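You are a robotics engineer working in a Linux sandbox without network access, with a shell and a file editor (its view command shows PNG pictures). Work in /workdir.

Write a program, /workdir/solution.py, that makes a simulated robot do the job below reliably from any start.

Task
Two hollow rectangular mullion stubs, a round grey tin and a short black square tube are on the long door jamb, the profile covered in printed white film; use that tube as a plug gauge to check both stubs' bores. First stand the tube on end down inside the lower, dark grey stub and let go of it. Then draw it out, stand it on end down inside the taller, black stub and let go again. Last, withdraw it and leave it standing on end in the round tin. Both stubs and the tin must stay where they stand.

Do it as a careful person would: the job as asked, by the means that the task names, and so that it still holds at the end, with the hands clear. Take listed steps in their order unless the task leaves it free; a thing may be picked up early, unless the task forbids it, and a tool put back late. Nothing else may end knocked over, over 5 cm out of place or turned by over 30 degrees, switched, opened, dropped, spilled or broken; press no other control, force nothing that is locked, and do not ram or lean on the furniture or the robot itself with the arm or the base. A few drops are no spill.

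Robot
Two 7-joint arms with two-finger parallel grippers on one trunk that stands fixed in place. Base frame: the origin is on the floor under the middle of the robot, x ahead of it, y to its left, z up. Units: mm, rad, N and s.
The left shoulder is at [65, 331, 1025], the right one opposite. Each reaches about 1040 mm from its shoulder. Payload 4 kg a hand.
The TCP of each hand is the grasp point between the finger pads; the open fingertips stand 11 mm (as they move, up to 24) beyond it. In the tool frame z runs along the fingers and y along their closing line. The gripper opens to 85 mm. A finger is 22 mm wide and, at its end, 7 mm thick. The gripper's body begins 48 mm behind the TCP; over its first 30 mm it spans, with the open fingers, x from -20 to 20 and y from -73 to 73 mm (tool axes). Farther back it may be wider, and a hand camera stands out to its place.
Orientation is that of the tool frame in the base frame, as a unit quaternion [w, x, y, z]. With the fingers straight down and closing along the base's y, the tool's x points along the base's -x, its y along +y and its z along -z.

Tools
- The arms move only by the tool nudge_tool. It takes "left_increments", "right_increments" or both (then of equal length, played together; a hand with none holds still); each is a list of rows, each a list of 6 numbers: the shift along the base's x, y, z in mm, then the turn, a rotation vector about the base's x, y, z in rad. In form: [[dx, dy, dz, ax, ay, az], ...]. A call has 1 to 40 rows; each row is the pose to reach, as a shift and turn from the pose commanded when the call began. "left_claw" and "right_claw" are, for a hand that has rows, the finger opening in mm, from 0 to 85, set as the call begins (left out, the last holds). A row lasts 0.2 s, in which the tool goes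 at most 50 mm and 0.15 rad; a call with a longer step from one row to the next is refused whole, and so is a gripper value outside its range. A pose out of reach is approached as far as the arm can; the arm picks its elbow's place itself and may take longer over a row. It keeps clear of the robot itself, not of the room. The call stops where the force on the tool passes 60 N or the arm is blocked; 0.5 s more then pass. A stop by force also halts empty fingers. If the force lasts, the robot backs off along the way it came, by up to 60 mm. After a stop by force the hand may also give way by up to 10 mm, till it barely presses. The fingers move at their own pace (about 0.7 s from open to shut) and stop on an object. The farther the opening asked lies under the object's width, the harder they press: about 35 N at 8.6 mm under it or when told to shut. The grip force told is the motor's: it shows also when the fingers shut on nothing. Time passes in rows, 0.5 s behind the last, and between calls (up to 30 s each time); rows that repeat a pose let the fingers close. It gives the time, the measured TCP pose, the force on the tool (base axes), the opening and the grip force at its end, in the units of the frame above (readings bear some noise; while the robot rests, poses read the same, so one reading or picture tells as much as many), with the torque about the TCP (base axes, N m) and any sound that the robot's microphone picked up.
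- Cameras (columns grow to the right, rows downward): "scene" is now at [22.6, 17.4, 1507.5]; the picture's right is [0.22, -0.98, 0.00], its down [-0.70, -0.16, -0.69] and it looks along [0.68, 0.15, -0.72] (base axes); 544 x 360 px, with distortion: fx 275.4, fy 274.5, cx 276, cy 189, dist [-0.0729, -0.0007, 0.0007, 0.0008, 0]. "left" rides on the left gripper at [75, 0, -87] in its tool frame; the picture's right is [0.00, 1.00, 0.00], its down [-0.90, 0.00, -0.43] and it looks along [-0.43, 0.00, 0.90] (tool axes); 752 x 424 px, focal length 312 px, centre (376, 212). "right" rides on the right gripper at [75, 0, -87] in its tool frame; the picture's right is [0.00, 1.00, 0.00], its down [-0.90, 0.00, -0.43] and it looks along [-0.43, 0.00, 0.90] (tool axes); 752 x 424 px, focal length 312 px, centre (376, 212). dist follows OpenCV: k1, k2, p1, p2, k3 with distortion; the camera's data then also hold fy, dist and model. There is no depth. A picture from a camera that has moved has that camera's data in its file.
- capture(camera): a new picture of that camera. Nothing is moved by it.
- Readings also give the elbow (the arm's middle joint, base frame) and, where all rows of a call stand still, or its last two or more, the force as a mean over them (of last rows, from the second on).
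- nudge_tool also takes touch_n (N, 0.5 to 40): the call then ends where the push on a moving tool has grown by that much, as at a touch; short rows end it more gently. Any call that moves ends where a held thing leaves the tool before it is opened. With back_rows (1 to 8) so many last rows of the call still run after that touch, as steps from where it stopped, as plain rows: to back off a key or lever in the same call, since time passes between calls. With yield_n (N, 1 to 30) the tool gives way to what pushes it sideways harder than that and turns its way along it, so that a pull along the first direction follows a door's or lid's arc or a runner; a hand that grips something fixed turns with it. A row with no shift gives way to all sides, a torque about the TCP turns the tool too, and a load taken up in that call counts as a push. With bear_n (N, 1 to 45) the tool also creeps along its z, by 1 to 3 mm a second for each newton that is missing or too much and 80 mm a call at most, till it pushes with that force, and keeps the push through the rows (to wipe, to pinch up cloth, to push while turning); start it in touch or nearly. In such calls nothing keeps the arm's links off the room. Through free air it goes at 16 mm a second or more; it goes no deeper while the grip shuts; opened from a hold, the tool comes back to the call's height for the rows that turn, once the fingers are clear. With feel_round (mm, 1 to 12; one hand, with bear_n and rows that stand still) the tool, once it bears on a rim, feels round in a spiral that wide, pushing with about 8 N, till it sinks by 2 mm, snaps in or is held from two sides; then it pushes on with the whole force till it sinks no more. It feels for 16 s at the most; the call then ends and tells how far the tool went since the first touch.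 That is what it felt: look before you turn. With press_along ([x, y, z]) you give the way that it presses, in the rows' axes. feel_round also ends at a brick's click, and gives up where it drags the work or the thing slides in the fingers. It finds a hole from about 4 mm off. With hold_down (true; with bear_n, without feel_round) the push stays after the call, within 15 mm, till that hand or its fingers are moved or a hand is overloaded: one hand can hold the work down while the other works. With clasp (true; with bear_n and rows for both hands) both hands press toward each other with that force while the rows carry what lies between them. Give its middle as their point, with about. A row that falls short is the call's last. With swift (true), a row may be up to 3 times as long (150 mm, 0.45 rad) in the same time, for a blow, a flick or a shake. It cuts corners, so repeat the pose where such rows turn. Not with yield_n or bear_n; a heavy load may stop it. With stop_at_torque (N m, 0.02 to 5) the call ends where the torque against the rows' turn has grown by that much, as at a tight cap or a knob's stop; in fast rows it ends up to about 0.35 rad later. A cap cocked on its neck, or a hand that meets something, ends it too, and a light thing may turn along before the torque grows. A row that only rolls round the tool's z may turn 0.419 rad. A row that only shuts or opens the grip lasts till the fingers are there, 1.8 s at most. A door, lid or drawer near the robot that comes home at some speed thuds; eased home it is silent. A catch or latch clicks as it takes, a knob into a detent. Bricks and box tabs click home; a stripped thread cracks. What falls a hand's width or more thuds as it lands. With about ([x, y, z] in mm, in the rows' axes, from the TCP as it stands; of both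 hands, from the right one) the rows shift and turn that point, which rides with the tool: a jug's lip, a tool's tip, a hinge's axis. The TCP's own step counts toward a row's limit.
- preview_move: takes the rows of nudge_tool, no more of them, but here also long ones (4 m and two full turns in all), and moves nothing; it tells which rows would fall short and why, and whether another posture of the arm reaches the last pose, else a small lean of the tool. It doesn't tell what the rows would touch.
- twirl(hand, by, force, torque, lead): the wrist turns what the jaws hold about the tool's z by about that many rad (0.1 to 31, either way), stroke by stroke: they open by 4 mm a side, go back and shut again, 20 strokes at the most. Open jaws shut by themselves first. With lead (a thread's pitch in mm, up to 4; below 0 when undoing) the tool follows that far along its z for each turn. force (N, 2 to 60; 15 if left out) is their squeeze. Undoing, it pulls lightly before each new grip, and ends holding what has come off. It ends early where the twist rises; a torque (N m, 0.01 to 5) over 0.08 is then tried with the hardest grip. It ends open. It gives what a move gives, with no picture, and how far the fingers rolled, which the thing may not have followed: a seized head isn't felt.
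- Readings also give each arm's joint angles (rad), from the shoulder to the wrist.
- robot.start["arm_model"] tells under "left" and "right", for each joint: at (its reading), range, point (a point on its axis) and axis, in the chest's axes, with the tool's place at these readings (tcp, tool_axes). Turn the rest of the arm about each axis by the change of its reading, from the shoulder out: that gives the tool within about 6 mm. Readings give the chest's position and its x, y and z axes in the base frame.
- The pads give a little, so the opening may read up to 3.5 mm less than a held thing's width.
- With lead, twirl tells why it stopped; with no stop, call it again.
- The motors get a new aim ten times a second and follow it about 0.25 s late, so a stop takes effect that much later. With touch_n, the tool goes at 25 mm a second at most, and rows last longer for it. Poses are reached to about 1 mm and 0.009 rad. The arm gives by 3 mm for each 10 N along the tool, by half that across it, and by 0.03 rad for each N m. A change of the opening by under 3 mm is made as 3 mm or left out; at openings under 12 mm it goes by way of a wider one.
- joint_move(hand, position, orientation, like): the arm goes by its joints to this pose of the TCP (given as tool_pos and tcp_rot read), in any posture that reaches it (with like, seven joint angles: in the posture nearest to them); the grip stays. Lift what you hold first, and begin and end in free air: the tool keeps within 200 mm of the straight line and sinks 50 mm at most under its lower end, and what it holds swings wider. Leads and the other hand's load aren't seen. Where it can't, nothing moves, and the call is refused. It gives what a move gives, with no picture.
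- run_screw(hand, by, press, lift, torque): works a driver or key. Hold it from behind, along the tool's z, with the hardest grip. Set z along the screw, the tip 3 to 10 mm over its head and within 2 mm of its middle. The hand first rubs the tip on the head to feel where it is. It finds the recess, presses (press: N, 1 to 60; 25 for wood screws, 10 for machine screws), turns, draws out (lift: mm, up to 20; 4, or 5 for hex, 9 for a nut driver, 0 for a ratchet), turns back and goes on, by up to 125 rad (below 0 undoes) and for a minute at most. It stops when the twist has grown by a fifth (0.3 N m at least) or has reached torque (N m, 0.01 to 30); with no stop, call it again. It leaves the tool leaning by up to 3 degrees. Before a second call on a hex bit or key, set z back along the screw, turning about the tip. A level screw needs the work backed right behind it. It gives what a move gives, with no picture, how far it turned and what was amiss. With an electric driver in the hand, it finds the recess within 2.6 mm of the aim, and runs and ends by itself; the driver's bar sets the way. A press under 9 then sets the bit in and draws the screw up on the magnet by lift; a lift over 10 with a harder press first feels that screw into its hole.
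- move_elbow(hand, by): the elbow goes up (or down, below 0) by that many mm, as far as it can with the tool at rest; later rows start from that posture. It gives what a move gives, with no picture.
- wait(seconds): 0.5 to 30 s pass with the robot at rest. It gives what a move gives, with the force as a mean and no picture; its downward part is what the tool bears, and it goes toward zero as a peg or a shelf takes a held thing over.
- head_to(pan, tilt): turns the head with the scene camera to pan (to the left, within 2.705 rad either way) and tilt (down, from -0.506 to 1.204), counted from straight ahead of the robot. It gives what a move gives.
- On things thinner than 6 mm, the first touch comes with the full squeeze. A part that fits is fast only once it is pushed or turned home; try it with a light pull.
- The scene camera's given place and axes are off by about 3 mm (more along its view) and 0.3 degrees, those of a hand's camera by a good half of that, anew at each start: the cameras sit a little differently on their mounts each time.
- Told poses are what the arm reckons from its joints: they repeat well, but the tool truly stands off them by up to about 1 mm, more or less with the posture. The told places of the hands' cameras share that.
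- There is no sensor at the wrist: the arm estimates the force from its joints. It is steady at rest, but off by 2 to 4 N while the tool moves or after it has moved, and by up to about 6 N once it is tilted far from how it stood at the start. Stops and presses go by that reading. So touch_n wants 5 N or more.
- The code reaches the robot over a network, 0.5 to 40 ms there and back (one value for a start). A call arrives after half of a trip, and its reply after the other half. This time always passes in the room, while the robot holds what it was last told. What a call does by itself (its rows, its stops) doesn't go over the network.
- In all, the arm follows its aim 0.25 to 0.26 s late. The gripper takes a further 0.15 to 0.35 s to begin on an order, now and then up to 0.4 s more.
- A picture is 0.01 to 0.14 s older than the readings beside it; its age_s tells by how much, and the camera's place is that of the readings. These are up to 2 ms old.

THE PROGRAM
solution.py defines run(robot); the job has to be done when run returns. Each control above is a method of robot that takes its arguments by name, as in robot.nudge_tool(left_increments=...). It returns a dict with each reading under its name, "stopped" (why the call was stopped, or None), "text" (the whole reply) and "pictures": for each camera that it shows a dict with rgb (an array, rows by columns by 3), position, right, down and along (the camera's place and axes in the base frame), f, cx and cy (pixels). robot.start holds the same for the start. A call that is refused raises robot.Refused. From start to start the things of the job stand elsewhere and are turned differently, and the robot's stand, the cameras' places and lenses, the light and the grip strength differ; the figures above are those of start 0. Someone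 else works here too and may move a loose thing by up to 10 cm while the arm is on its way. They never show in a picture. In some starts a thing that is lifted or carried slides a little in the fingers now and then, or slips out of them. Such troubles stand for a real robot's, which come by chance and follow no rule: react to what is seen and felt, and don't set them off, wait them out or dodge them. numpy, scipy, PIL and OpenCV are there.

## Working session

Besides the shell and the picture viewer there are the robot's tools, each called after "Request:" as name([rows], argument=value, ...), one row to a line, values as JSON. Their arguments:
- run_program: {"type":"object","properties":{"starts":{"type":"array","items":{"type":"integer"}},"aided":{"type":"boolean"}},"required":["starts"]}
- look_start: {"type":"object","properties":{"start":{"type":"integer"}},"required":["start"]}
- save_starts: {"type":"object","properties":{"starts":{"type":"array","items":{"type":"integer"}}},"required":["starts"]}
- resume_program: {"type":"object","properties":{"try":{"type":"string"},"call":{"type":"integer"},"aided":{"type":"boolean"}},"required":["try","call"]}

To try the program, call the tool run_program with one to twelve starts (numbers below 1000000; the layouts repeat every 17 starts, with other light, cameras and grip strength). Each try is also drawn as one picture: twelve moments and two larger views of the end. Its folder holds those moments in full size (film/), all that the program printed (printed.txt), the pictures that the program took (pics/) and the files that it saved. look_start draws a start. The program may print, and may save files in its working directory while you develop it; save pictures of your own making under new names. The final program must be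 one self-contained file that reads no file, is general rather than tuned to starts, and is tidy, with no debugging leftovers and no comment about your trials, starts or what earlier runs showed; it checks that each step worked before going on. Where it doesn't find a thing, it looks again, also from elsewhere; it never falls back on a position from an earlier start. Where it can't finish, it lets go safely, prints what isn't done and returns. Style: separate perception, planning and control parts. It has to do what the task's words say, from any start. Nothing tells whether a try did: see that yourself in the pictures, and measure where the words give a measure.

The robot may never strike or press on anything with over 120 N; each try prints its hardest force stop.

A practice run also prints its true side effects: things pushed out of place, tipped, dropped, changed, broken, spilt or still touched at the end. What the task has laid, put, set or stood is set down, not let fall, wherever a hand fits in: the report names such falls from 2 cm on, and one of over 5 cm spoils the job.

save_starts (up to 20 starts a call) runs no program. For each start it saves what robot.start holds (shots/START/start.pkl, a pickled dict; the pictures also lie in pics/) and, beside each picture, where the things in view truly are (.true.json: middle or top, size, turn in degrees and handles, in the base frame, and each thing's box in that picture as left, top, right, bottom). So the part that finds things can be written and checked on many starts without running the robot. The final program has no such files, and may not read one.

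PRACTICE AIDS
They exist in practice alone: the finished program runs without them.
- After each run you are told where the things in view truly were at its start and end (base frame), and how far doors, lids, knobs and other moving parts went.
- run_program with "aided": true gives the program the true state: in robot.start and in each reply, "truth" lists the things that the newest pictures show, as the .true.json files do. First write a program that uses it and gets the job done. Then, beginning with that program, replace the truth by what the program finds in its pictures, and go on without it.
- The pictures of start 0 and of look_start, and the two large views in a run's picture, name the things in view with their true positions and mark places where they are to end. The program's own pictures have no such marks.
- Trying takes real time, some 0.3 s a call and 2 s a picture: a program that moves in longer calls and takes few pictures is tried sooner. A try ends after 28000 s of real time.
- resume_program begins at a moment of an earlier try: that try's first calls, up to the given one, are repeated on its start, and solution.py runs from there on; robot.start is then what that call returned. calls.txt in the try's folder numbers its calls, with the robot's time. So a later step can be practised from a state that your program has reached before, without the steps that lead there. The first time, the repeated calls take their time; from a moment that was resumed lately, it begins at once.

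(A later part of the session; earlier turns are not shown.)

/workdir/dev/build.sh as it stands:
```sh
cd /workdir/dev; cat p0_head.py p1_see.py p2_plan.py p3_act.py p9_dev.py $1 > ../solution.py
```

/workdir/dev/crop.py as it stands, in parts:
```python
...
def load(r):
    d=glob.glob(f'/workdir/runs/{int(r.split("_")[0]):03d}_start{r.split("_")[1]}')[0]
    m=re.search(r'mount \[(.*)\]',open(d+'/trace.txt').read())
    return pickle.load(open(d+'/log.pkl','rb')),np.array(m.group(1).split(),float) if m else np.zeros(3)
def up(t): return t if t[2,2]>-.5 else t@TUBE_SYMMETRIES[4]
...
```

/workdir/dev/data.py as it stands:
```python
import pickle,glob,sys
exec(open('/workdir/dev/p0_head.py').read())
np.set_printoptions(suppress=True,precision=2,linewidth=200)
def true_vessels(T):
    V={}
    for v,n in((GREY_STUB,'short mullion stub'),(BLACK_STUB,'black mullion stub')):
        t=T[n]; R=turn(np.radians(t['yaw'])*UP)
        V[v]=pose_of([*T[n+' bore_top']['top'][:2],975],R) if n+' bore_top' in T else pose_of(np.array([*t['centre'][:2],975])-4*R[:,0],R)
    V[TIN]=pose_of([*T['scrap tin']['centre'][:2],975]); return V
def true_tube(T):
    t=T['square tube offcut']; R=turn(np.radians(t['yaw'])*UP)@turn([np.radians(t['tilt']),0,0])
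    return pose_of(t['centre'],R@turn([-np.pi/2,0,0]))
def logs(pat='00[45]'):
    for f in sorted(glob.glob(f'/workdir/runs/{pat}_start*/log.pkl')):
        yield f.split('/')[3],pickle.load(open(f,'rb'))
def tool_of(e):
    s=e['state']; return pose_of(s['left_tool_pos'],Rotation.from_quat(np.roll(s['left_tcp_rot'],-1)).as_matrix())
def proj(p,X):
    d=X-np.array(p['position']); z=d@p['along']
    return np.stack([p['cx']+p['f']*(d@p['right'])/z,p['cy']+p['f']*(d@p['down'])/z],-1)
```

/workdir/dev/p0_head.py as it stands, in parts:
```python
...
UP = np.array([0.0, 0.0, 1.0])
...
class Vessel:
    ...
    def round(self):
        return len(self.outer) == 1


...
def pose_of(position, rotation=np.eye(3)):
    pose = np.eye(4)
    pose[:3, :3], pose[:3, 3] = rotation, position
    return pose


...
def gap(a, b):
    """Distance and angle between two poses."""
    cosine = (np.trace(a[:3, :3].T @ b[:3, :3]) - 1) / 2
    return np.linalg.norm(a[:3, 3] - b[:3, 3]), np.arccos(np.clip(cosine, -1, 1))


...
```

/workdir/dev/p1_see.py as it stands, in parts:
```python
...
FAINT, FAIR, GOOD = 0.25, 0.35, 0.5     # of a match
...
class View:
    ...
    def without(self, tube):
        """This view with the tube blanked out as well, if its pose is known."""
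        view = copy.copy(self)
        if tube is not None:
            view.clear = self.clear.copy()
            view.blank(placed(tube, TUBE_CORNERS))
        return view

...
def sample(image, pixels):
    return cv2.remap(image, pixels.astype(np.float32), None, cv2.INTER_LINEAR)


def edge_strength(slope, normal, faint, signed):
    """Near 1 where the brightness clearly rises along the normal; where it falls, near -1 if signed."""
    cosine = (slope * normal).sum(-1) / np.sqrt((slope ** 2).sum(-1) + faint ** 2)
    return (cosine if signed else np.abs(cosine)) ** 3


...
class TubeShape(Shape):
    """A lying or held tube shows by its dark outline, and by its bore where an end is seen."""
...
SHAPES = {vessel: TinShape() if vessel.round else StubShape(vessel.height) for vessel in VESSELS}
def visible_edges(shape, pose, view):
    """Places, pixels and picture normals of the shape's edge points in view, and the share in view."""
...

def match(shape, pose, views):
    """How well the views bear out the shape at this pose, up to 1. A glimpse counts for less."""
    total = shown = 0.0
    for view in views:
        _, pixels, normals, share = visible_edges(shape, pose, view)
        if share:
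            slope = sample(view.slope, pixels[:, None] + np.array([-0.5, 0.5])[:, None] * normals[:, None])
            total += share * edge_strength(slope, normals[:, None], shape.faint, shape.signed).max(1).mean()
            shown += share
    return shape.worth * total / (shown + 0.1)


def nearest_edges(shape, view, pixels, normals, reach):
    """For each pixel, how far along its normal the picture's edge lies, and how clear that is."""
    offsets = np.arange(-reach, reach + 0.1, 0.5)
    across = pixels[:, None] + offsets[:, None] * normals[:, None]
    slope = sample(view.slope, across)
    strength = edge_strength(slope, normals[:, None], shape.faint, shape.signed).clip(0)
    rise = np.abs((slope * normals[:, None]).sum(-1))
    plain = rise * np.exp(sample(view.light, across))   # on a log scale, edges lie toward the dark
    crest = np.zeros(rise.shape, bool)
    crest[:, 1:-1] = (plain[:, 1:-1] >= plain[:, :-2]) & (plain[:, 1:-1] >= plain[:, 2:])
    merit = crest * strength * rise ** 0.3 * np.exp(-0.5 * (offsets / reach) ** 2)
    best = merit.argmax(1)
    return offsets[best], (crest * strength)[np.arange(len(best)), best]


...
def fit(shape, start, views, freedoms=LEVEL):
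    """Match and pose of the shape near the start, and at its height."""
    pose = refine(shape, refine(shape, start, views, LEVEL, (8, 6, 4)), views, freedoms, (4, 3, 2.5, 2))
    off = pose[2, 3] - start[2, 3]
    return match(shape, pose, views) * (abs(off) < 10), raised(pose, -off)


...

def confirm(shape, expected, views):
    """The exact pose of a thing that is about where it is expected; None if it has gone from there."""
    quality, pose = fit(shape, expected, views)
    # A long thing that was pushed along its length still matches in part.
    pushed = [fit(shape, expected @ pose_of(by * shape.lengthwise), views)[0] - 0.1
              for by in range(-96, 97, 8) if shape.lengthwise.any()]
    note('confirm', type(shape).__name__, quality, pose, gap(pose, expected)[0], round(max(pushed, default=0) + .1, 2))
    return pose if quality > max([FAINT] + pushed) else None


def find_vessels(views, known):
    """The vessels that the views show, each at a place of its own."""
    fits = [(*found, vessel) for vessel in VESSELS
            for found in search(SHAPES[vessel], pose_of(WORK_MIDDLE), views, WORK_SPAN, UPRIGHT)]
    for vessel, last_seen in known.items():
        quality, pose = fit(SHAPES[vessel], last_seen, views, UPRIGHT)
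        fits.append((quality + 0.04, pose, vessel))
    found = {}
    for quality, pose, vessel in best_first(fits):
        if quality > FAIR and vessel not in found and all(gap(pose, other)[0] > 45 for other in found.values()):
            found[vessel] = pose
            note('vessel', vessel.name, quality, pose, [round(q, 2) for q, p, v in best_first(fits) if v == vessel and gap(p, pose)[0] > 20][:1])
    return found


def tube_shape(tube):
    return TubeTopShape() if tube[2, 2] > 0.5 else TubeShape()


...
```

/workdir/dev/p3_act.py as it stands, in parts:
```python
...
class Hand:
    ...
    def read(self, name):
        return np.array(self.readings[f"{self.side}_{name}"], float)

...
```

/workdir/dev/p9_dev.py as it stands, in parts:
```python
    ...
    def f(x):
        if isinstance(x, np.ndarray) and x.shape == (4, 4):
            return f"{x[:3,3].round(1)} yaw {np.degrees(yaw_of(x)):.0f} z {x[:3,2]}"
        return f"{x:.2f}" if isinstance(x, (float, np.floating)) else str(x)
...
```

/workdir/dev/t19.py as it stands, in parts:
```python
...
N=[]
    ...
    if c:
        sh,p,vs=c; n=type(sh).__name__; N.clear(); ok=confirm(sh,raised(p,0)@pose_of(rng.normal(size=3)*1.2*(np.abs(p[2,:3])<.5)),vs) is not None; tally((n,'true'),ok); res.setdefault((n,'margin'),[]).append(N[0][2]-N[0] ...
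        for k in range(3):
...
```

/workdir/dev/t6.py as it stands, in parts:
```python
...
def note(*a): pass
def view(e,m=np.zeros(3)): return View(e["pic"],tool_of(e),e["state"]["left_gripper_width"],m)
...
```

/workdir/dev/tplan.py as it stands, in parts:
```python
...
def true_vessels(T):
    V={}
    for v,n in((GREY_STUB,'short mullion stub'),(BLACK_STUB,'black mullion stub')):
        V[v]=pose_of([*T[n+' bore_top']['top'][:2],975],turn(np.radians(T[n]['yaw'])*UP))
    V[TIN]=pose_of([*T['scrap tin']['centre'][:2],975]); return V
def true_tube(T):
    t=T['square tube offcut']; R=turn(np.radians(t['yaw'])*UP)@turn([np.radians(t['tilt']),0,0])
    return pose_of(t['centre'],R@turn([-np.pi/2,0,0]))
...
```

```bash
cd /workdir; cat dev/p3_act.py
```

```text
# ======================================================================================
# Control
# ======================================================================================

class Setback(Exception):
    """A step didn't work out."""


class Hand:
    """Guarded moves of one arm, and its camera."""

    def __init__(self, robot, side):
        self.robot, self.side, self.readings = robot, side, robot.start
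        self.camera_mount = np.zeros(3)

    def read(self, name):
        return np.array(self.readings[f"{self.side}_{name}"], float)

    @property
    def pose(self):
        return pose_of(self.read("tool_pos"), Rotation.from_quat(np.roll(self.read("tcp_rot"), -1)).as_matrix())

    @property
    def joints(self):
        return self.read("joint angles")

    @property
    def holds_tube(self):
        return TUBE_SIDE - 6 < self.read("gripper_width") < TUBE_SIDE + 7 and self.read("grasp_force") > 5

    def look(self):
        picture = self.robot.capture(camera=self.side)["pictures"][self.side]
        return View(picture, self.pose, float(self.read("gripper_width")), self.camera_mount)

    def follow(self, path, **options):
        """Runs along the poses; gives the reason if it is stopped on the way."""
        for first in range(0, len(path), 40):
            here = self.pose
            rows = [np.r_[pose[:3, 3] - here[:3, 3], Rotation.from_matrix(pose[:3, :3] @ here[:3, :3].T).as_rotvec()]
                    for pose in path[first:first + 40]]
            self.readings = self.robot.nudge_tool(**{f"{self.side}_increments": np.array(rows).tolist()}, **options)
            if self.readings["stopped"]:
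                return self.readings["stopped"]
        return None

    def travel(self, path):
        """Runs along poses in free air, and makes sure of arriving."""
        stopped = self.follow(path)
        shift, angle = gap(self.pose, path[-1])
        if stopped or shift > 8 or angle > 0.06:
            raise Setback(f"the hand didn't get where it should ({stopped or 'out of reach'})")

    def move(self, goal, step=30.0):
        self.travel(between(self.pose, goal, steps_between(self.pose, goal, step)))

    def rise(self, level):
        if self.pose[2, 3] < level - 3:
            goal = raised(self.pose, level - self.pose[2, 3])
            self.follow(between(self.pose, goal, steps_between(self.pose, goal, 20)))

    def feel_toward(self, goal, force):
        """Creeps toward the goal; tells whether a touch ended it."""
        return bool(self.follow(between(self.pose, goal, steps_between(self.pose, goal, 4)), touch_n=force))

    def set_fingers(self, opening):
        self.follow([self.pose], **{f"{self.side}_claw": opening})

    def take_posture(self, pose, joints):
        self.readings = self.robot.joint_move(
            hand=self.side, position=pose[:3, 3].tolist(), like=joints.tolist(),
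            orientation=np.roll(Rotation.from_matrix(pose[:3, :3]).as_quat(), 1).tolist())
        if self.readings["stopped"]:
            raise Setback(f"the arm didn't get into its posture ({self.readings['stopped']})")


# ======================================================================================
# The job
# ======================================================================================

ATTEMPTS = 7        # for each vessel
PARKING = np.array([330.0, -250.0, 1220.0])     # of the idle right hand
LOOKOUT_ATTITUDE = attitude(np.radians(-45), np.radians(10) * heading(np.radians(165)))
LOOKOUTS, FURTHER_LOOKOUTS = ([pose_of([x, y, JAMB_TOP + 250], LOOKOUT_ATTITUDE) for x, y in places] for places in
                              (((300, 165), (420, 285), (540, 405)), ((520, 210), (350, 70), (380, 380))))
REST = pose_of([300, 480, JAMB_TOP + 250], LOOKOUT_ATTITUDE)
COUNTER_LOOKOUT = pose_of([450, 230, JAMB_TOP + 250], attitude(np.radians(135), np.radians(10) * heading(np.radians(-135))))


class Job:
    def __init__(self, robot):
        self.robot = robot
        self.hand, self.arm = Hand(robot, "left"), ArmModel(robot.start, "left")
        self.planner = Planner(self.arm)
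        self.tube, self.vessels = None, {}      # their poses as last seen
        self.surveyed = False                   # since the hand last went for the tube
        self.let_go_in = None                   # the vessel in which the tube was last set down

    def attempt(self, step, *arguments):
        """Does a step, and tells whether it worked out."""
        try:
            step(*arguments)
        except (Setback, self.robot.Refused) as setback:
            print(f"Setback: {setback}.")
            return False
        return True

    def park_idle_hand(self):
        idle = Hand(self.robot, "right")
        idle.move(pose_of(PARKING, idle.pose[:3, :3]))

    def views_from(self, lookouts):
        """Goes to each of the lookouts, the nearest first, and gives the views from there."""
        hand, views = self.hand, []
        hand.rise(READY_LEVEL)
        for lookout in sorted(lookouts, key=lambda pose: gap(pose, hand.pose)[0]):
            if views:
                hand.move(lookout, 40)
            else:
                hand.take_posture(lookout, self.arm.posture(lookout))
            views.append(hand.look())
        return views

    def calibrate_camera(self):
        views = self.views_from([COUNTER_LOOKOUT]) + self.views_from(LOOKOUTS)
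        self.hand.camera_mount = fit_mount(views, find_vessels(views, {}))

    def survey(self):
        """Finds the vessels and the tube from above the jamb; looks from further places if in doubt."""
        views = []
        for lookouts, needed in ((LOOKOUTS, GOOD), (FURTHER_LOOKOUTS, FAIR)):
            views += self.views_from(lookouts)
            found = find_vessels([view.without(self.tube) for view in views], self.vessels)
            self.vessels.update(found)
            if len(found if needed == GOOD else self.vessels) == len(VESSELS):
                quality, tube = find_tube(views, self.vessels)
                if quality > needed:
                    self.tube, self.surveyed = tube, True
                    return
        missing = [vessel.name for vessel in VESSELS if vessel not in self.vessels]
        raise Setback(f"the {' and the '.join(missing or ['tube'])} can't be seen")

    def take(self, transfer):
        """Shuts the fingers on the tube, looking at it once more on the way."""
        hand = self.hand
        hand.set_fingers(transfer.opening)
        hand.take_posture(transfer.ready, transfer.posture)
        hand.move(hover_pose(transfer.grasp, transfer.tube))
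        tube = confirm(tube_shape(transfer.tube), transfer.tube, [hand.look()])
        if tube is None:
            raise Setback("the tube isn't where it was")
        transfer.tube = tube
        hand.move(hover_pose(transfer.grasp, tube))
        hand.feel_toward(transfer.grasp, 10)
        if gap(hand.pose, transfer.grasp)[0] > 7:
            raise Setback("the hand met something on its way to the tube")
        hand.set_fingers(0)
        self.check_hold()

    def check_hold(self):
        if not self.hand.holds_tube:
            raise Setback("the tube isn't in the fingers")

    def carry(self, goal, grip, swing):
        """Lifts the tube straight up and brings it over the goal."""
        self.hand.move(carried(self.hand.pose, grip), 15)
        self.check_hold()
        here = self.hand.pose
        self.hand.travel(carry_path(here, goal, grip, steps_between(here, goal, 25, swing), swing))
        self.check_hold()

    def aim(self, transfer):
        """Brings the tube over its target, and sets grip and target to what is seen there."""
        hand, vessel, goal = self.hand, transfer.vessel, transfer.goal
        self.carry(sighting_pose(goal, transfer.grasp), transfer.grip, transfer.swing)
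        views = [hand.look()]
        self.carry(goal, transfer.grip, 0.0)
        views.append(hand.look())
        held = tube_in_hand(views, np.linalg.inv(transfer.grip))
        if held is None:
            raise Setback("the tube doesn't sit in the fingers as it should")
        transfer.grip = np.linalg.inv(held)
        if vessel:
            pose = confirm(SHAPES[vessel], self.vessels[vessel], [view.without(view.tool @ held) for view in views])
            if pose is None:
                raise Setback(f"the {vessel.name} isn't where it was")
            transfer.target = pose @ np.linalg.inv(self.vessels[vessel]) @ transfer.target

    def lower(self, goal, grip, rim):
        """Lowers the tube to the goal till it rests there; rim is how far above that it could meet something."""
        hand = self.hand
        hand.move(carried(goal, grip))
        hand.move(raised(goal, min(rim + 20, hand.pose[2, 3] - goal[2, 3])), 15)
        touched = hand.feel_toward(raised(goal, -15), 6)
        if 5 < hand.pose[2, 3] - goal[2, 3] < 25:     # it has slid in the fingers, or the touch was false
            touched = hand.feel_toward(raised(goal, -15), 7)
        self.check_hold()
        if not touched or hand.pose[2, 3] - goal[2, 3] > 25:
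            raise Setback("the tube didn't come to rest where it should")

    def release(self, opening, tube):
        self.hand.set_fingers(opening)
        if self.hand.read("gripper_width") < opening - 6:
            raise Setback("the fingers didn't open")
        self.hand.move(hover_pose(self.hand.pose, tube), 20)

    def put_back(self, transfer, last_joint):
        """Sets a tube that is still held down where it was taken from."""
        hand = self.hand
        try:
            self.carry(transfer.grasp, transfer.grip, hand.joints[-1] - last_joint)
            self.lower(transfer.grasp, transfer.grip, BLACK_STUB.height)
        except (Setback, self.robot.Refused):
            if hand.holds_tube:
                hand.feel_toward(raised(hand.pose, JAMB_TOP - 45 - hand.pose[2, 3]), 7)
        hand.set_fingers(transfer.opening)

    def shift_tube(self, transfer):
        """Does one transfer. Whatever happens, the hand is empty afterwards."""
        last_joint = None
        try:
            self.take(transfer)
            last_joint = self.hand.joints[-1]
            self.aim(transfer)
            self.lower(transfer.goal, transfer.grip, transfer.vessel.height if transfer.vessel else 0.0)
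            self.release(transfer.opening, transfer.target)
        except (Setback, self.robot.Refused):
            self.planner.failed_grasps.append(transfer.grasp)
            if self.hand.holds_tube and last_joint is not None:
                self.put_back(transfer, last_joint)
            else:
                self.hand.set_fingers(transfer.opening)
            raise

    def advance(self, vessel):
        """Plans and does the next transfer toward the vessel."""
        self.surveyed = False
        transfer = self.planner.next_transfer(self.hand.joints, self.tube, vessel, self.vessels)
        if transfer is None:
            raise Setback("there is no room to take hold of the tube")
        note('plan', vessel.name, transfer.vessel is not None, transfer.cost, transfer.room, transfer.grip)
        self.shift_tube(transfer)
        self.tube, self.let_go_in = transfer.target, transfer.vessel

    def stand_tube_in(self, vessel):
        """Tells whether the tube has been stood in the vessel, let go, and seen to stand there."""
        for attempts_left in range(ATTEMPTS, -1, -1):
            if self.surveyed or self.attempt(self.survey):
                if self.let_go_in == vessel and stands_in(self.tube, vessel, self.vessels[vessel]):
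                    return True
                if attempts_left:
                    self.attempt(self.advance, vessel)
        return False

    def withdraw(self):
        self.hand.rise(READY_LEVEL)
        self.hand.take_posture(REST, self.arm.posture(REST))


def run(robot):
    job, remaining = Job(robot), list(VESSELS)
    job.attempt(job.park_idle_hand)
    job.attempt(job.calibrate_camera)
    while remaining and job.stand_tube_in(remaining[0]):
        remaining.pop(0)
    job.attempt(job.withdraw)
    if remaining:
        print("Not done: standing the tube in the " + ", then the ".join(vessel.name for vessel in remaining) + ".")
    else:
        print("Both bores are checked and the tube stands in the tin.")
```

```bash
cd /workdir; cat dev/t14.py; cat dev/t6.py | head -30; ls; ls tries 2>/dev/null | tail -40; cat dev/tr.sh dev/sm.sh
```

```text
from crop import *
def surveys(L):
    # triples of lookout views
    idx=[i for i,e in enumerate(L) if abs(e['state']['left_tool_pos'][2]-1225)<4 and e['state']['left_gripper_width']>40][4:]
    out=[]; 
    for i in idx:
        if out and i==out[-1][-1]+1 and len(out[-1])<6: out[-1].append(i)
        else: out.append([i])
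    return [o[:3] for o in out if len(o)>=3]
if __name__=='__main__':
 for r in sys.argv[1:]:
  L,mt=load(r)
  for tri in surveys(L)[:5]:
    vs=[view(L[i],mt) for i in tri]; tube=up(true_tube(L[tri[-1]]['truth'])); o=[]; t0=time.time()
    for g in (lying(0),standing(2)):
        F=fits_around(tube_shape(g),g,vs,WORK_SPAN)
        good=[f for f in F if gap(f[1],tube)[0]<8]; bad=[f for f in F if gap(f[1],tube)[0]>=8]
        o.append((f'true {good[0][0]:.2f} e {gap(good[0][1],tube)[0]:.1f}' if good else ' '*15)+f' false {bad[0][0]:.2f} @{gap(bad[0][1],tube)[0]:3.0f}')
    print(r,tri[0],tube[:3,3].round(),' | '.join(o),f'{time.time()-t0:.0f}s')
from data import *
import time
exec(open('p1_see.py').read())
def note(*a): pass
def view(e,m=np.zeros(3)): return View(e["pic"],tool_of(e),e["state"]["left_gripper_width"],m)
LY=pose_of([450,250,990],turn([0,np.pi/2,0]))
if __name__=='__main__':
  for n,L in logs():
    vs=[view(e) for e in L if e['tag'].startswith('survey')]; T=L[1]['truth']; V=true_vessels(T); o=[]; t0=time.time()
    for nm,shape,base,tr in [(v.name[:3],SHAPES[v],pose_of([450,250,975]),V[v]) for v in VESSELS]+[('tube',TubeShape(),LY,true_tube(T))]:
        C=[refine(shape,p,vs) for p in proposals(shape,base,vs,350,8)]
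        R=[(*match(shape,p,vs),np.linalg.norm(p[:3,3]-tr[:3,3]),k) for k,p in enumerate(C)]
        g=max([r for r in R if r[2]<8],default=(0,0,99,-1)); b=max([r for r in R if r[2]>=8],default=(0,0,0,0))
        o.append(f'{nm} #{g[3]} {g[0]:.2f}/{g[1]:.1f} e{g[2]:.1f} x {b[0]:.2f}/{b[1]:.1f} @{b[2]:3.0f}')
    print(f'{n[9:]:3s}',' | '.join(o),f'{time.time()-t0:.0f}s')
dev
pics
runs
shots
solution.py
start0
tab.py
tmp
# short trace
sed -e 's/ q \[[^]]*\]//; s/ F \[[^]]*\]//; s/nudge_tool//; s/stopped in row.*as much as was as[a-z]*/TOUCH/; s/stopped in row [0-9]* (left hand): the force on the tool changed[^[]*/TOUCH /; s/np.float[0-9]*//g; s/  */ /g' /workdir/runs/$1/trace.txt
for d in /workdir/runs/$1_start*; do echo "$(basename $d): $(sh /workdir/dev/tr.sh $(basename $d) | grep -E '^(inhand|confirm|mount|plan|tube|vessel grey)' | awk '{ if($1=="inhand") printf "ih %s ", $2; else if($1=="confirm") printf "%s %s/%s ", substr($2,1,5), $3, $NF; else if($1=="mount") printf "%s ", $0; else if($1=="plan") printf "| "; else if($1=="vessel") printf "g%s ", $4; else if($3>0.34) printf "%s %s ", substr($2,1,2), $3 }')" | sed 's/0\././g'; done
```

```bash
cd /workdir; cat dev/crop.py; ls runs; cat > dev/t21.py <<'E'
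from t14 import *
import t6
rng=np.random.default_rng(0)
for r in sys.argv[1:]:
  L,mt=load(r)
  for i,e in enumerate(L):
    tube=up(true_tube(e['truth'])); w=e['state']['left_gripper_width']; z=e['state']['left_tool_pos'][2]
    if w>40 and 1060<z<1180 and abs(tube[2,2])<.5:
        sh=TubeShape(); vs=[view(e,mt)]
        q,p=fit(sh,tube,vs); s=visible_edges(sh,p,vs[0])[3]
        F=[(fit(sh,tube@pose_of(by*UP),vs),by) for by in range(-96,97,8)]
        F=sorted([(f[0],by,gap(f[1],tube)[0],visible_edges(sh,f[1],vs[0])[3]) for f,by in F],reverse=True)
        print(r,i,tube[:3,3].round(),f'true {q:.2f} share {s:.2f} e {gap(p,tube)[0]:.1f} | best {F[0][0]:.2f} by {F[0][1]} d {F[0][2]:.0f} share {F[0][3]:.2f}')
E
cd dev; python t21.py $(ls ../runs | grep -E '^0(08|10)_start' | sed -E 's/^0*([0-9]+)_start/\1_/')
```

```text
from t6 import *
import re
def load(r):
    d=glob.glob(f'/workdir/runs/{int(r.split("_")[0]):03d}_start{r.split("_")[1]}')[0]
    m=re.search(r'mount \[(.*)\]',open(d+'/trace.txt').read())
    return pickle.load(open(d+'/log.pkl','rb')),np.array(m.group(1).split(),float) if m else np.zeros(3)
def up(t): return t if t[2,2]>-.5 else t@TUBE_SYMMETRIES[4]
if __name__=='__main__':
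  ims=[]
  for a in sys.argv[1:]:
    r,tags=a.split(':'); L,mt=load(r)
    for tag in tags.split(','):
        e=L[int(tag)]; vw=view(e,mt); tube=up(true_tube(e['truth'])); sh=tube_shape(tube)
        st_=tube[2,2]>.5; c=vw.project(tube[:3,3]+[0,0,25*st_]); S,W=(3,80) if st_ else (2.4,100)
        M=np.array([[S,0,S*(W-c[0])],[0,S,S*(W-c[1])]]); m=cv2.warpAffine((255*(e['pic']['rgb'][...,::-1]/255)**.7).astype(np.uint8),M,(480,480),flags=cv2.INTER_CUBIC)
        _,px,nr,share=visible_edges(sh,tube,vw)
        if share:
            st=edge_strength(sample(vw.slope,px[:,None]+np.array([-1,0,1])[:,None]*nr[:,None]),nr[:,None],sh.faint,sh.signed).max(1)
            for p,s in zip(px,st): cv2.circle(m,tuple(np.rint((M@[*p,1])*8).astype(int)),9,(0,255,0) if s>.4 else (0,0,255),-1,cv2.LINE_AA,3)
        cv2.putText(m,f'{r} {tag} {match(sh,tube,[vw]):.2f}',(5,20),0,0.6,(0,255,255),2); ims.append(m)
  while len(ims)%3: ims.append(ims[0]*0)
  cv2.imwrite('/workdir/tmp/s.png',np.vstack([np.hstack(ims[i:i+3]) for i in range(0,len(ims),3)]))
002_start0
003_start0
003_start1
003_start2
003_start3
004_start0
004_start1
004_start10
004_start12
004_start15
004_start16
004_start2
004_start5
004_start6
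004_start7
004_start8
004_start9
005_start104
005_start20
005_start205
005_start21
005_start28
005_start30
005_start306
005_start31
005_start33
005_start407
006_start20
006_start9
007_start15
007_start20
007_start31
007_start9
008_start15
008_start20
008_start41
008_start46
008_start50
008_start55
009_start1020
009_start1021
009_start1022
009_start1023
009_start1024
009_start1025
009_start1026
009_start1027
010_start62
010_start63
010_start64
010_start66
010_start68
010_start70
8_15 7 [508. 336. 990.] true 0.69 share 1.00 e 0.9 | best 0.69 by 0 d 1 share 1.00
8_20 7 [544. 322. 990.] true 0.66 share 1.00 e 1.5 | best 0.66 by 0 d 2 share 1.00
8_20 14 [544. 331. 990.] true 0.51 share 1.00 e 1.8 | best 0.51 by 0 d 2 share 1.00
8_41 7 [528. 304. 990.] true 0.62 share 1.00 e 0.5 | best 0.62 by 0 d 0 share 1.00
8_46 7 [473. 237. 990.] true 0.49 share 0.83 e 1.5 | best 0.49 by 0 d 2 share 0.83
8_50 7 [441. 284. 990.] true 0.62 share 1.00 e 1.8 | best 0.62 by 0 d 2 share 1.00
8_50 14 [482. 275. 990.] true 0.59 share 0.80 e 1.0 | best 0.59 by 0 d 1 share 0.80
8_55 7 [471. 281. 990.] true 0.70 share 1.00 e 0.3 | best 0.70 by 0 d 0 share 1.00
8_55 14 [463. 266. 990.] true 0.55 share 0.83 e 0.8 | best 0.55 by 0 d 1 share 0.83
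10_62 7 [568. 332. 990.] true 0.57 share 0.74 e 0.7 | best 0.63 by 48 d 47 share 0.54
10_62 11 [573. 329. 990.] true 0.46 share 0.77 e 0.1 | best 0.57 by -8 d 7 share 0.80
10_62 15 [573. 329. 990.] true 0.41 share 0.74 e 0.4 | best 0.57 by 48 d 45 share 0.54
10_62 19 [573. 329. 990.] true 0.46 share 1.00 e 0.8 | best 0.49 by 8 d 3 share 1.00
10_62 25 [540. 339. 990.] true 0.53 share 0.77 e 1.4 | best 0.53 by 8 d 1 share 0.77
10_63 7 [473. 237. 990.] true 0.50 share 0.83 e 2.1 | best 0.50 by 0 d 2 share 0.83
10_63 11 [471. 240. 990.] true 0.50 share 0.83 e 1.2 | best 0.50 by 0 d 1 share 0.83
10_64 7 [533. 321. 990.] true 0.60 share 1.00 e 0.7 | best 0.60 by 0 d 1 share 1.00
10_64 11 [535. 322. 990.] true 0.51 share 0.74 e 0.3 | best 0.56 by -24 d 22 share 0.63
10_64 17 [505. 315. 990.] true 0.49 share 0.86 e 0.7 | best 0.49 by 0 d 1 share 0.86
10_66 7 [508. 336. 990.] true 0.66 share 1.00 e 0.5 | best 0.66 by 0 d 0 share 1.00
10_66 11 [433. 304. 990.] true 0.57 share 1.00 e 1.5 | best 0.57 by 0 d 1 share 1.00
10_66 17 [479. 357. 990.] true 0.51 share 0.80 e 2.6 | best 0.51 by 0 d 3 share 0.80
10_68 7 [443. 326. 990.] true 0.49 share 0.83 e 1.7 | best 0.49 by 0 d 2 share 0.83
10_70 7 [509. 368. 990.] true 0.59 share 1.00 e 0.9 | best 0.59 by 0 d 1 share 1.00
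10_70 11 [509. 369. 990.] true 0.58 share 1.00 e 1.7 | best 0.58 by 0 d 2 share 1.00
```

```bash
cd /workdir/dev; python crop.py 10_62:7,11,15,19 10_64:11 10_68:7
```

```text
(no output)
```

View /workdir/tmp/s.png

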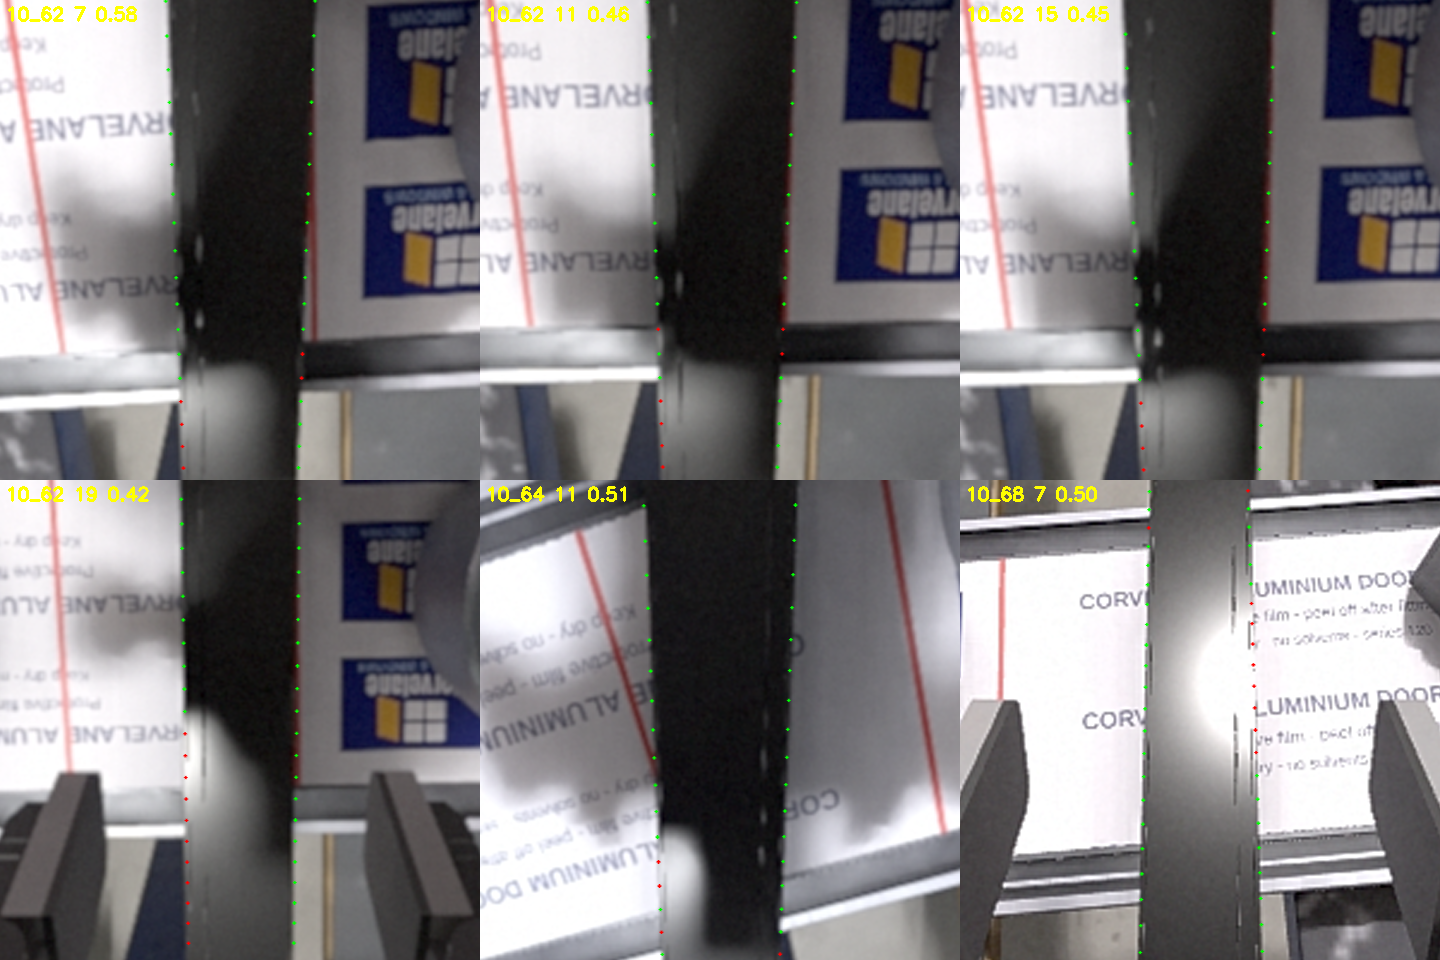

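```bash
cd /workdir/dev; cat > t22.py <<'E'
from t14 import *
import t6
rng=np.random.default_rng(0); R={}
def margins(sh,exp,vs):
    q,p=fit(sh,exp,vs)
    F=[fit(sh,exp@pose_of(by*sh.lengthwise),vs) for by in range(-96,97,8)]
    sh_=lambda p: np.mean([visible_edges(sh,p,v)[3] for v in vs])
    F=[f for f in F if gap(f[1],p)[0]>15]
    return q, max(f[0] for f in F)-q, max(f[0]*sh_(f[1]) for f in F)-q*sh_(p), gap(p,exp)[0]
for r in sys.argv[1:]:
  L,mt=load(r); TV=true_vessels(L[6]['truth'])
  for i,e in enumerate(L):
    tube=up(true_tube(e['truth'])); w=e['state']['left_gripper_width']; z=e['state']['left_tool_pos'][2]; c=None
    if w>40 and 1060<z<1180 and abs(tube[2,2])<.5: c=(tube_shape(tube),tube,[view(e,mt)])
    elif w<40 and i+1<len(L) and L[i+1]['state']['left_gripper_width']<40 and abs(tube[2,2])>.9:
        t2=true_tube(L[i+1]['truth']); v=min(TV,key=lambda v:gap(TV[v],t2)[0])
        if not v.round: c=(SHAPES[v],TV[v],[view(x,mt).without(true_tube(x['truth'])) for x in L[i:i+2]])
    if c:
        sh,p,vs=c; n=type(sh).__name__
        R.setdefault((n,'true'),[]).append(margins(sh,p,vs))
        for s in (-1,1): R.setdefault((n,'along'),[]).append(margins(sh,p@pose_of(s*rng.uniform(20,90)*sh.lengthwise),vs))
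for k,v in sorted(R.items()):
    v=np.array(v); print(k,len(v))
    if k[1]=='true': print('  plain',np.sort(v[:,1])[-5:].round(2),'summed',np.sort(v[:,2])[-5:].round(2))
    else: print('  ',{m:(round(np.mean((v[:,0]<.25)|(v[:,1]>m)),2),round(np.mean((v[:,0]<.25)|(v[:,2]>m)),2)) for m in (0.03,0.05,0.1,0.15,0.2)})
E
time python t22.py $(ls ../runs | grep -E '^0(07|08|10)_start' | sed -E 's/^0*([0-9]+)_start/\1_/') | sed 's/np.float64//g'
```

```text
('StubShape', 'along') 64
   {0.03: ((0.98), (0.98)), 0.05: ((0.98), (0.98)), 0.1: ((0.98), (0.92)), 0.15: ((0.95), (0.89)), 0.2: ((0.88), (0.78))}
('StubShape', 'true') 32
  plain [-0.12 -0.11 -0.11 -0.1  -0.09] summed [-0.07 -0.07 -0.07 -0.07 -0.07]
('TubeShape', 'along') 62
   {0.03: ((0.97), (1.0)), 0.05: ((0.95), (1.0)), 0.1: ((0.9), (0.97)), 0.15: ((0.81), (0.92)), 0.2: ((0.65), (0.9))}
('TubeShape', 'true') 31
  plain [-0.01  0.05  0.06  0.11  0.17] summed [-0.06 -0.02  0.01  0.03  0.03]
real	0m29.308s
user	0m29.123s
sys	0m0.348s
```

```bash
cd /workdir/dev; python - <<'E'
s=open('p1_see.py').read()
a=s.index('def match('); b=s.index('def nearest_edges')
s=s[:a]+'''def evidence(shape, pose, views):
    """The shares of the shape that the views bear out and that they show, each summed over the views."""
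    borne_out = shown = 0.0
    for view in views:
        _, pixels, normals, share = visible_edges(shape, pose, view)
        if share:
            slope = sample(view.slope, pixels[:, None] + np.array([-0.5, 0.5])[:, None] * normals[:, None])
            borne_out += share * edge_strength(slope, normals[:, None], shape.faint, shape.signed).max(1).mean()
            shown += share
    return borne_out, shown


def match(shape, pose, views):
    """How well the views bear out the shape at this pose, up to 1. A glimpse counts for less."""
    borne_out, shown = evidence(shape, pose, views)
    return shape.worth * borne_out / (shown + 0.1)


'''+s[b:]
a=s.index('def confirm('); b=s.index('def find_vessels')
s=s[:a]+'''def pushed_along(shape, pose, views):
    """Whether a long thing, which matches in part wherever it lies along its line, matches better elsewhere on it."""
    if not shape.lengthwise.any():
        return False
    rivals = [fit(shape, pose @ pose_of(by * shape.lengthwise), views)[1] for by in range(-96, 97, 8)]
    needed = evidence(shape, pose, views)[0] + 0.08 * len(views)
    note('rival', max(evidence(shape, r, views)[0] - needed for r in rivals if gap(r, pose)[0] > 15) / len(views))
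    return any(gap(rival, pose)[0] > 15 and evidence(shape, rival, views)[0] > needed for rival in rivals)


def confirm(shape, expected, views):
    """The exact pose of a thing that is about where it is expected; None if it has gone from there."""
    quality, pose = fit(shape, expected, views)
    note('confirm', type(shape).__name__, quality, pose, gap(pose, expected)[0])
    return pose if quality > FAINT and not pushed_along(shape, pose, views) else None


'''+s[b:]
open('p1_see.py','w').write(s)
t=open('t19.py').read().replace("N[0][2]-N[0][5] if sh.lengthwise.any() else N[0][2]","-N[-1][1] if N[-1][0]=='rival' else N[0][2]")
open('t19.py','w').write(t)
E
time python t19.py $(ls ../runs | grep -E '^0(07|08|10)_start' | sed -E 's/^0*([0-9]+)_start/\1_/')
```

```text
('StubShape', 'along') 32 1.0
('StubShape', 'margin') 32 [0.05 0.16 0.16 0.16]
('StubShape', 'moved') 96 0.98
('StubShape', 'true') 32 1.0
('TinShape', 'margin') 13 [0.47 0.47 0.48 0.49]
('TinShape', 'moved') 39 1.0
('TinShape', 'true') 13 1.0
('TubeShape', 'along') 31 1.0
('TubeShape', 'margin') 31 [-0.07  0.05  0.07  0.08]
('TubeShape', 'moved') 93 0.99
('TubeShape', 'true') 31 0.97
('TubeTopShape', 'margin') 84 [0. 0. 0. 0.]
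('TubeTopShape', 'moved') 252 0.98
('TubeTopShape', 'true') 84 0.75
real	0m22.370s
user	0m22.315s
sys	0m0.245s
```

```bash
cd /workdir/dev; cat > t23.py <<'E'
from t14 import *
import t6
N=[]
t6.note=lambda *a: N.append(a)
rng=np.random.default_rng(0); n=0
for r in sys.argv[1:]:
  L,mt=load(r)
  for i,e in enumerate(L):
    tube=up(true_tube(e['truth'])); w=e['state']['left_gripper_width']; z=e['state']['left_tool_pos'][2]
    if w>40 and 1060<z<1180:
        sh=tube_shape(tube); vs=[view(e,mt)]; out=[]
        if tube[2,2]>.5 and z<tube[2,3]+90: continue
        for k in range(5):
            N.clear(); ok=confirm(sh,tube@pose_of(rng.normal(size=3)*1.2*(np.abs(tube[2,:3])<.5)),vs) is not None; n+=1
            if not ok: out.append((round(N[0][2],2),round(gap(N[0][3],tube)[0],1),round(N[-1][1],2) if N[-1][0]=='rival' else None))
        if out: print(r,i,type(sh).__name__,round(z),tube[:3,3].round(),out)
print(n)
E
python t23.py $(ls ../runs | grep -E '^0(07|08|10)_start' | sed -E 's/^0*([0-9]+)_start/\1_/') | sed 's/np.float[0-9]*//g'
```

```text
10_68 11 TubeTopShape 1094 [366. 433. 945.] [((0.13), (0.3), None), ((0.12), (0.7), None), ((0.09), (2.0), None), ((0.08), (2.1), None), ((0.12), (0.7), None)]
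10_68 17 TubeTopShape 1088 [459. 310. 990.] [((0.09), (4.7), None), ((0.09), (4.8), None), ((0.14), (4.6), None), ((0.14), (4.7), None), ((0.14), (4.7), None)]
400
```

```bash
cd /workdir/dev; cat > f_drop2.py <<'E'
import os, random
_F = {}
def fault(s, name, k):
    if not _F:
        random.seed(); _F.update(n=0, grasps=0, grasp=random.choice((2, 3)), at=random.choice((1, 1, 2, 2, 3)), share=random.uniform(0.15, 0.9)); note('fault', _F, os.getcwd())
    if k.get('left_claw') == 0: _F['grasps'] += 1
    if _F['grasps'] == _F['grasp'] and name == 'nudge_tool' and 'left_increments' in k and 'left_claw' not in k and 20 < s.last['left_gripper_width'] < 40:
        _F['n'] += 1
        if _F['n'] == _F['at']:
            rows = k['left_increments']; rows = rows[:max(1, int(len(rows) * _F['share']))]
            r = s.r.nudge_tool(left_increments=rows); note('DROP at', r['left_tool_pos'])
            s.r.nudge_tool(left_increments=[[0] * 6] * 3, left_claw=42)
            return dict(left_increments=[[0] * 6], left_claw=0)
    return k
E
sh build.sh f_drop2.py; python -m py_compile ../solution.py && echo ok
```

```text
ok
```

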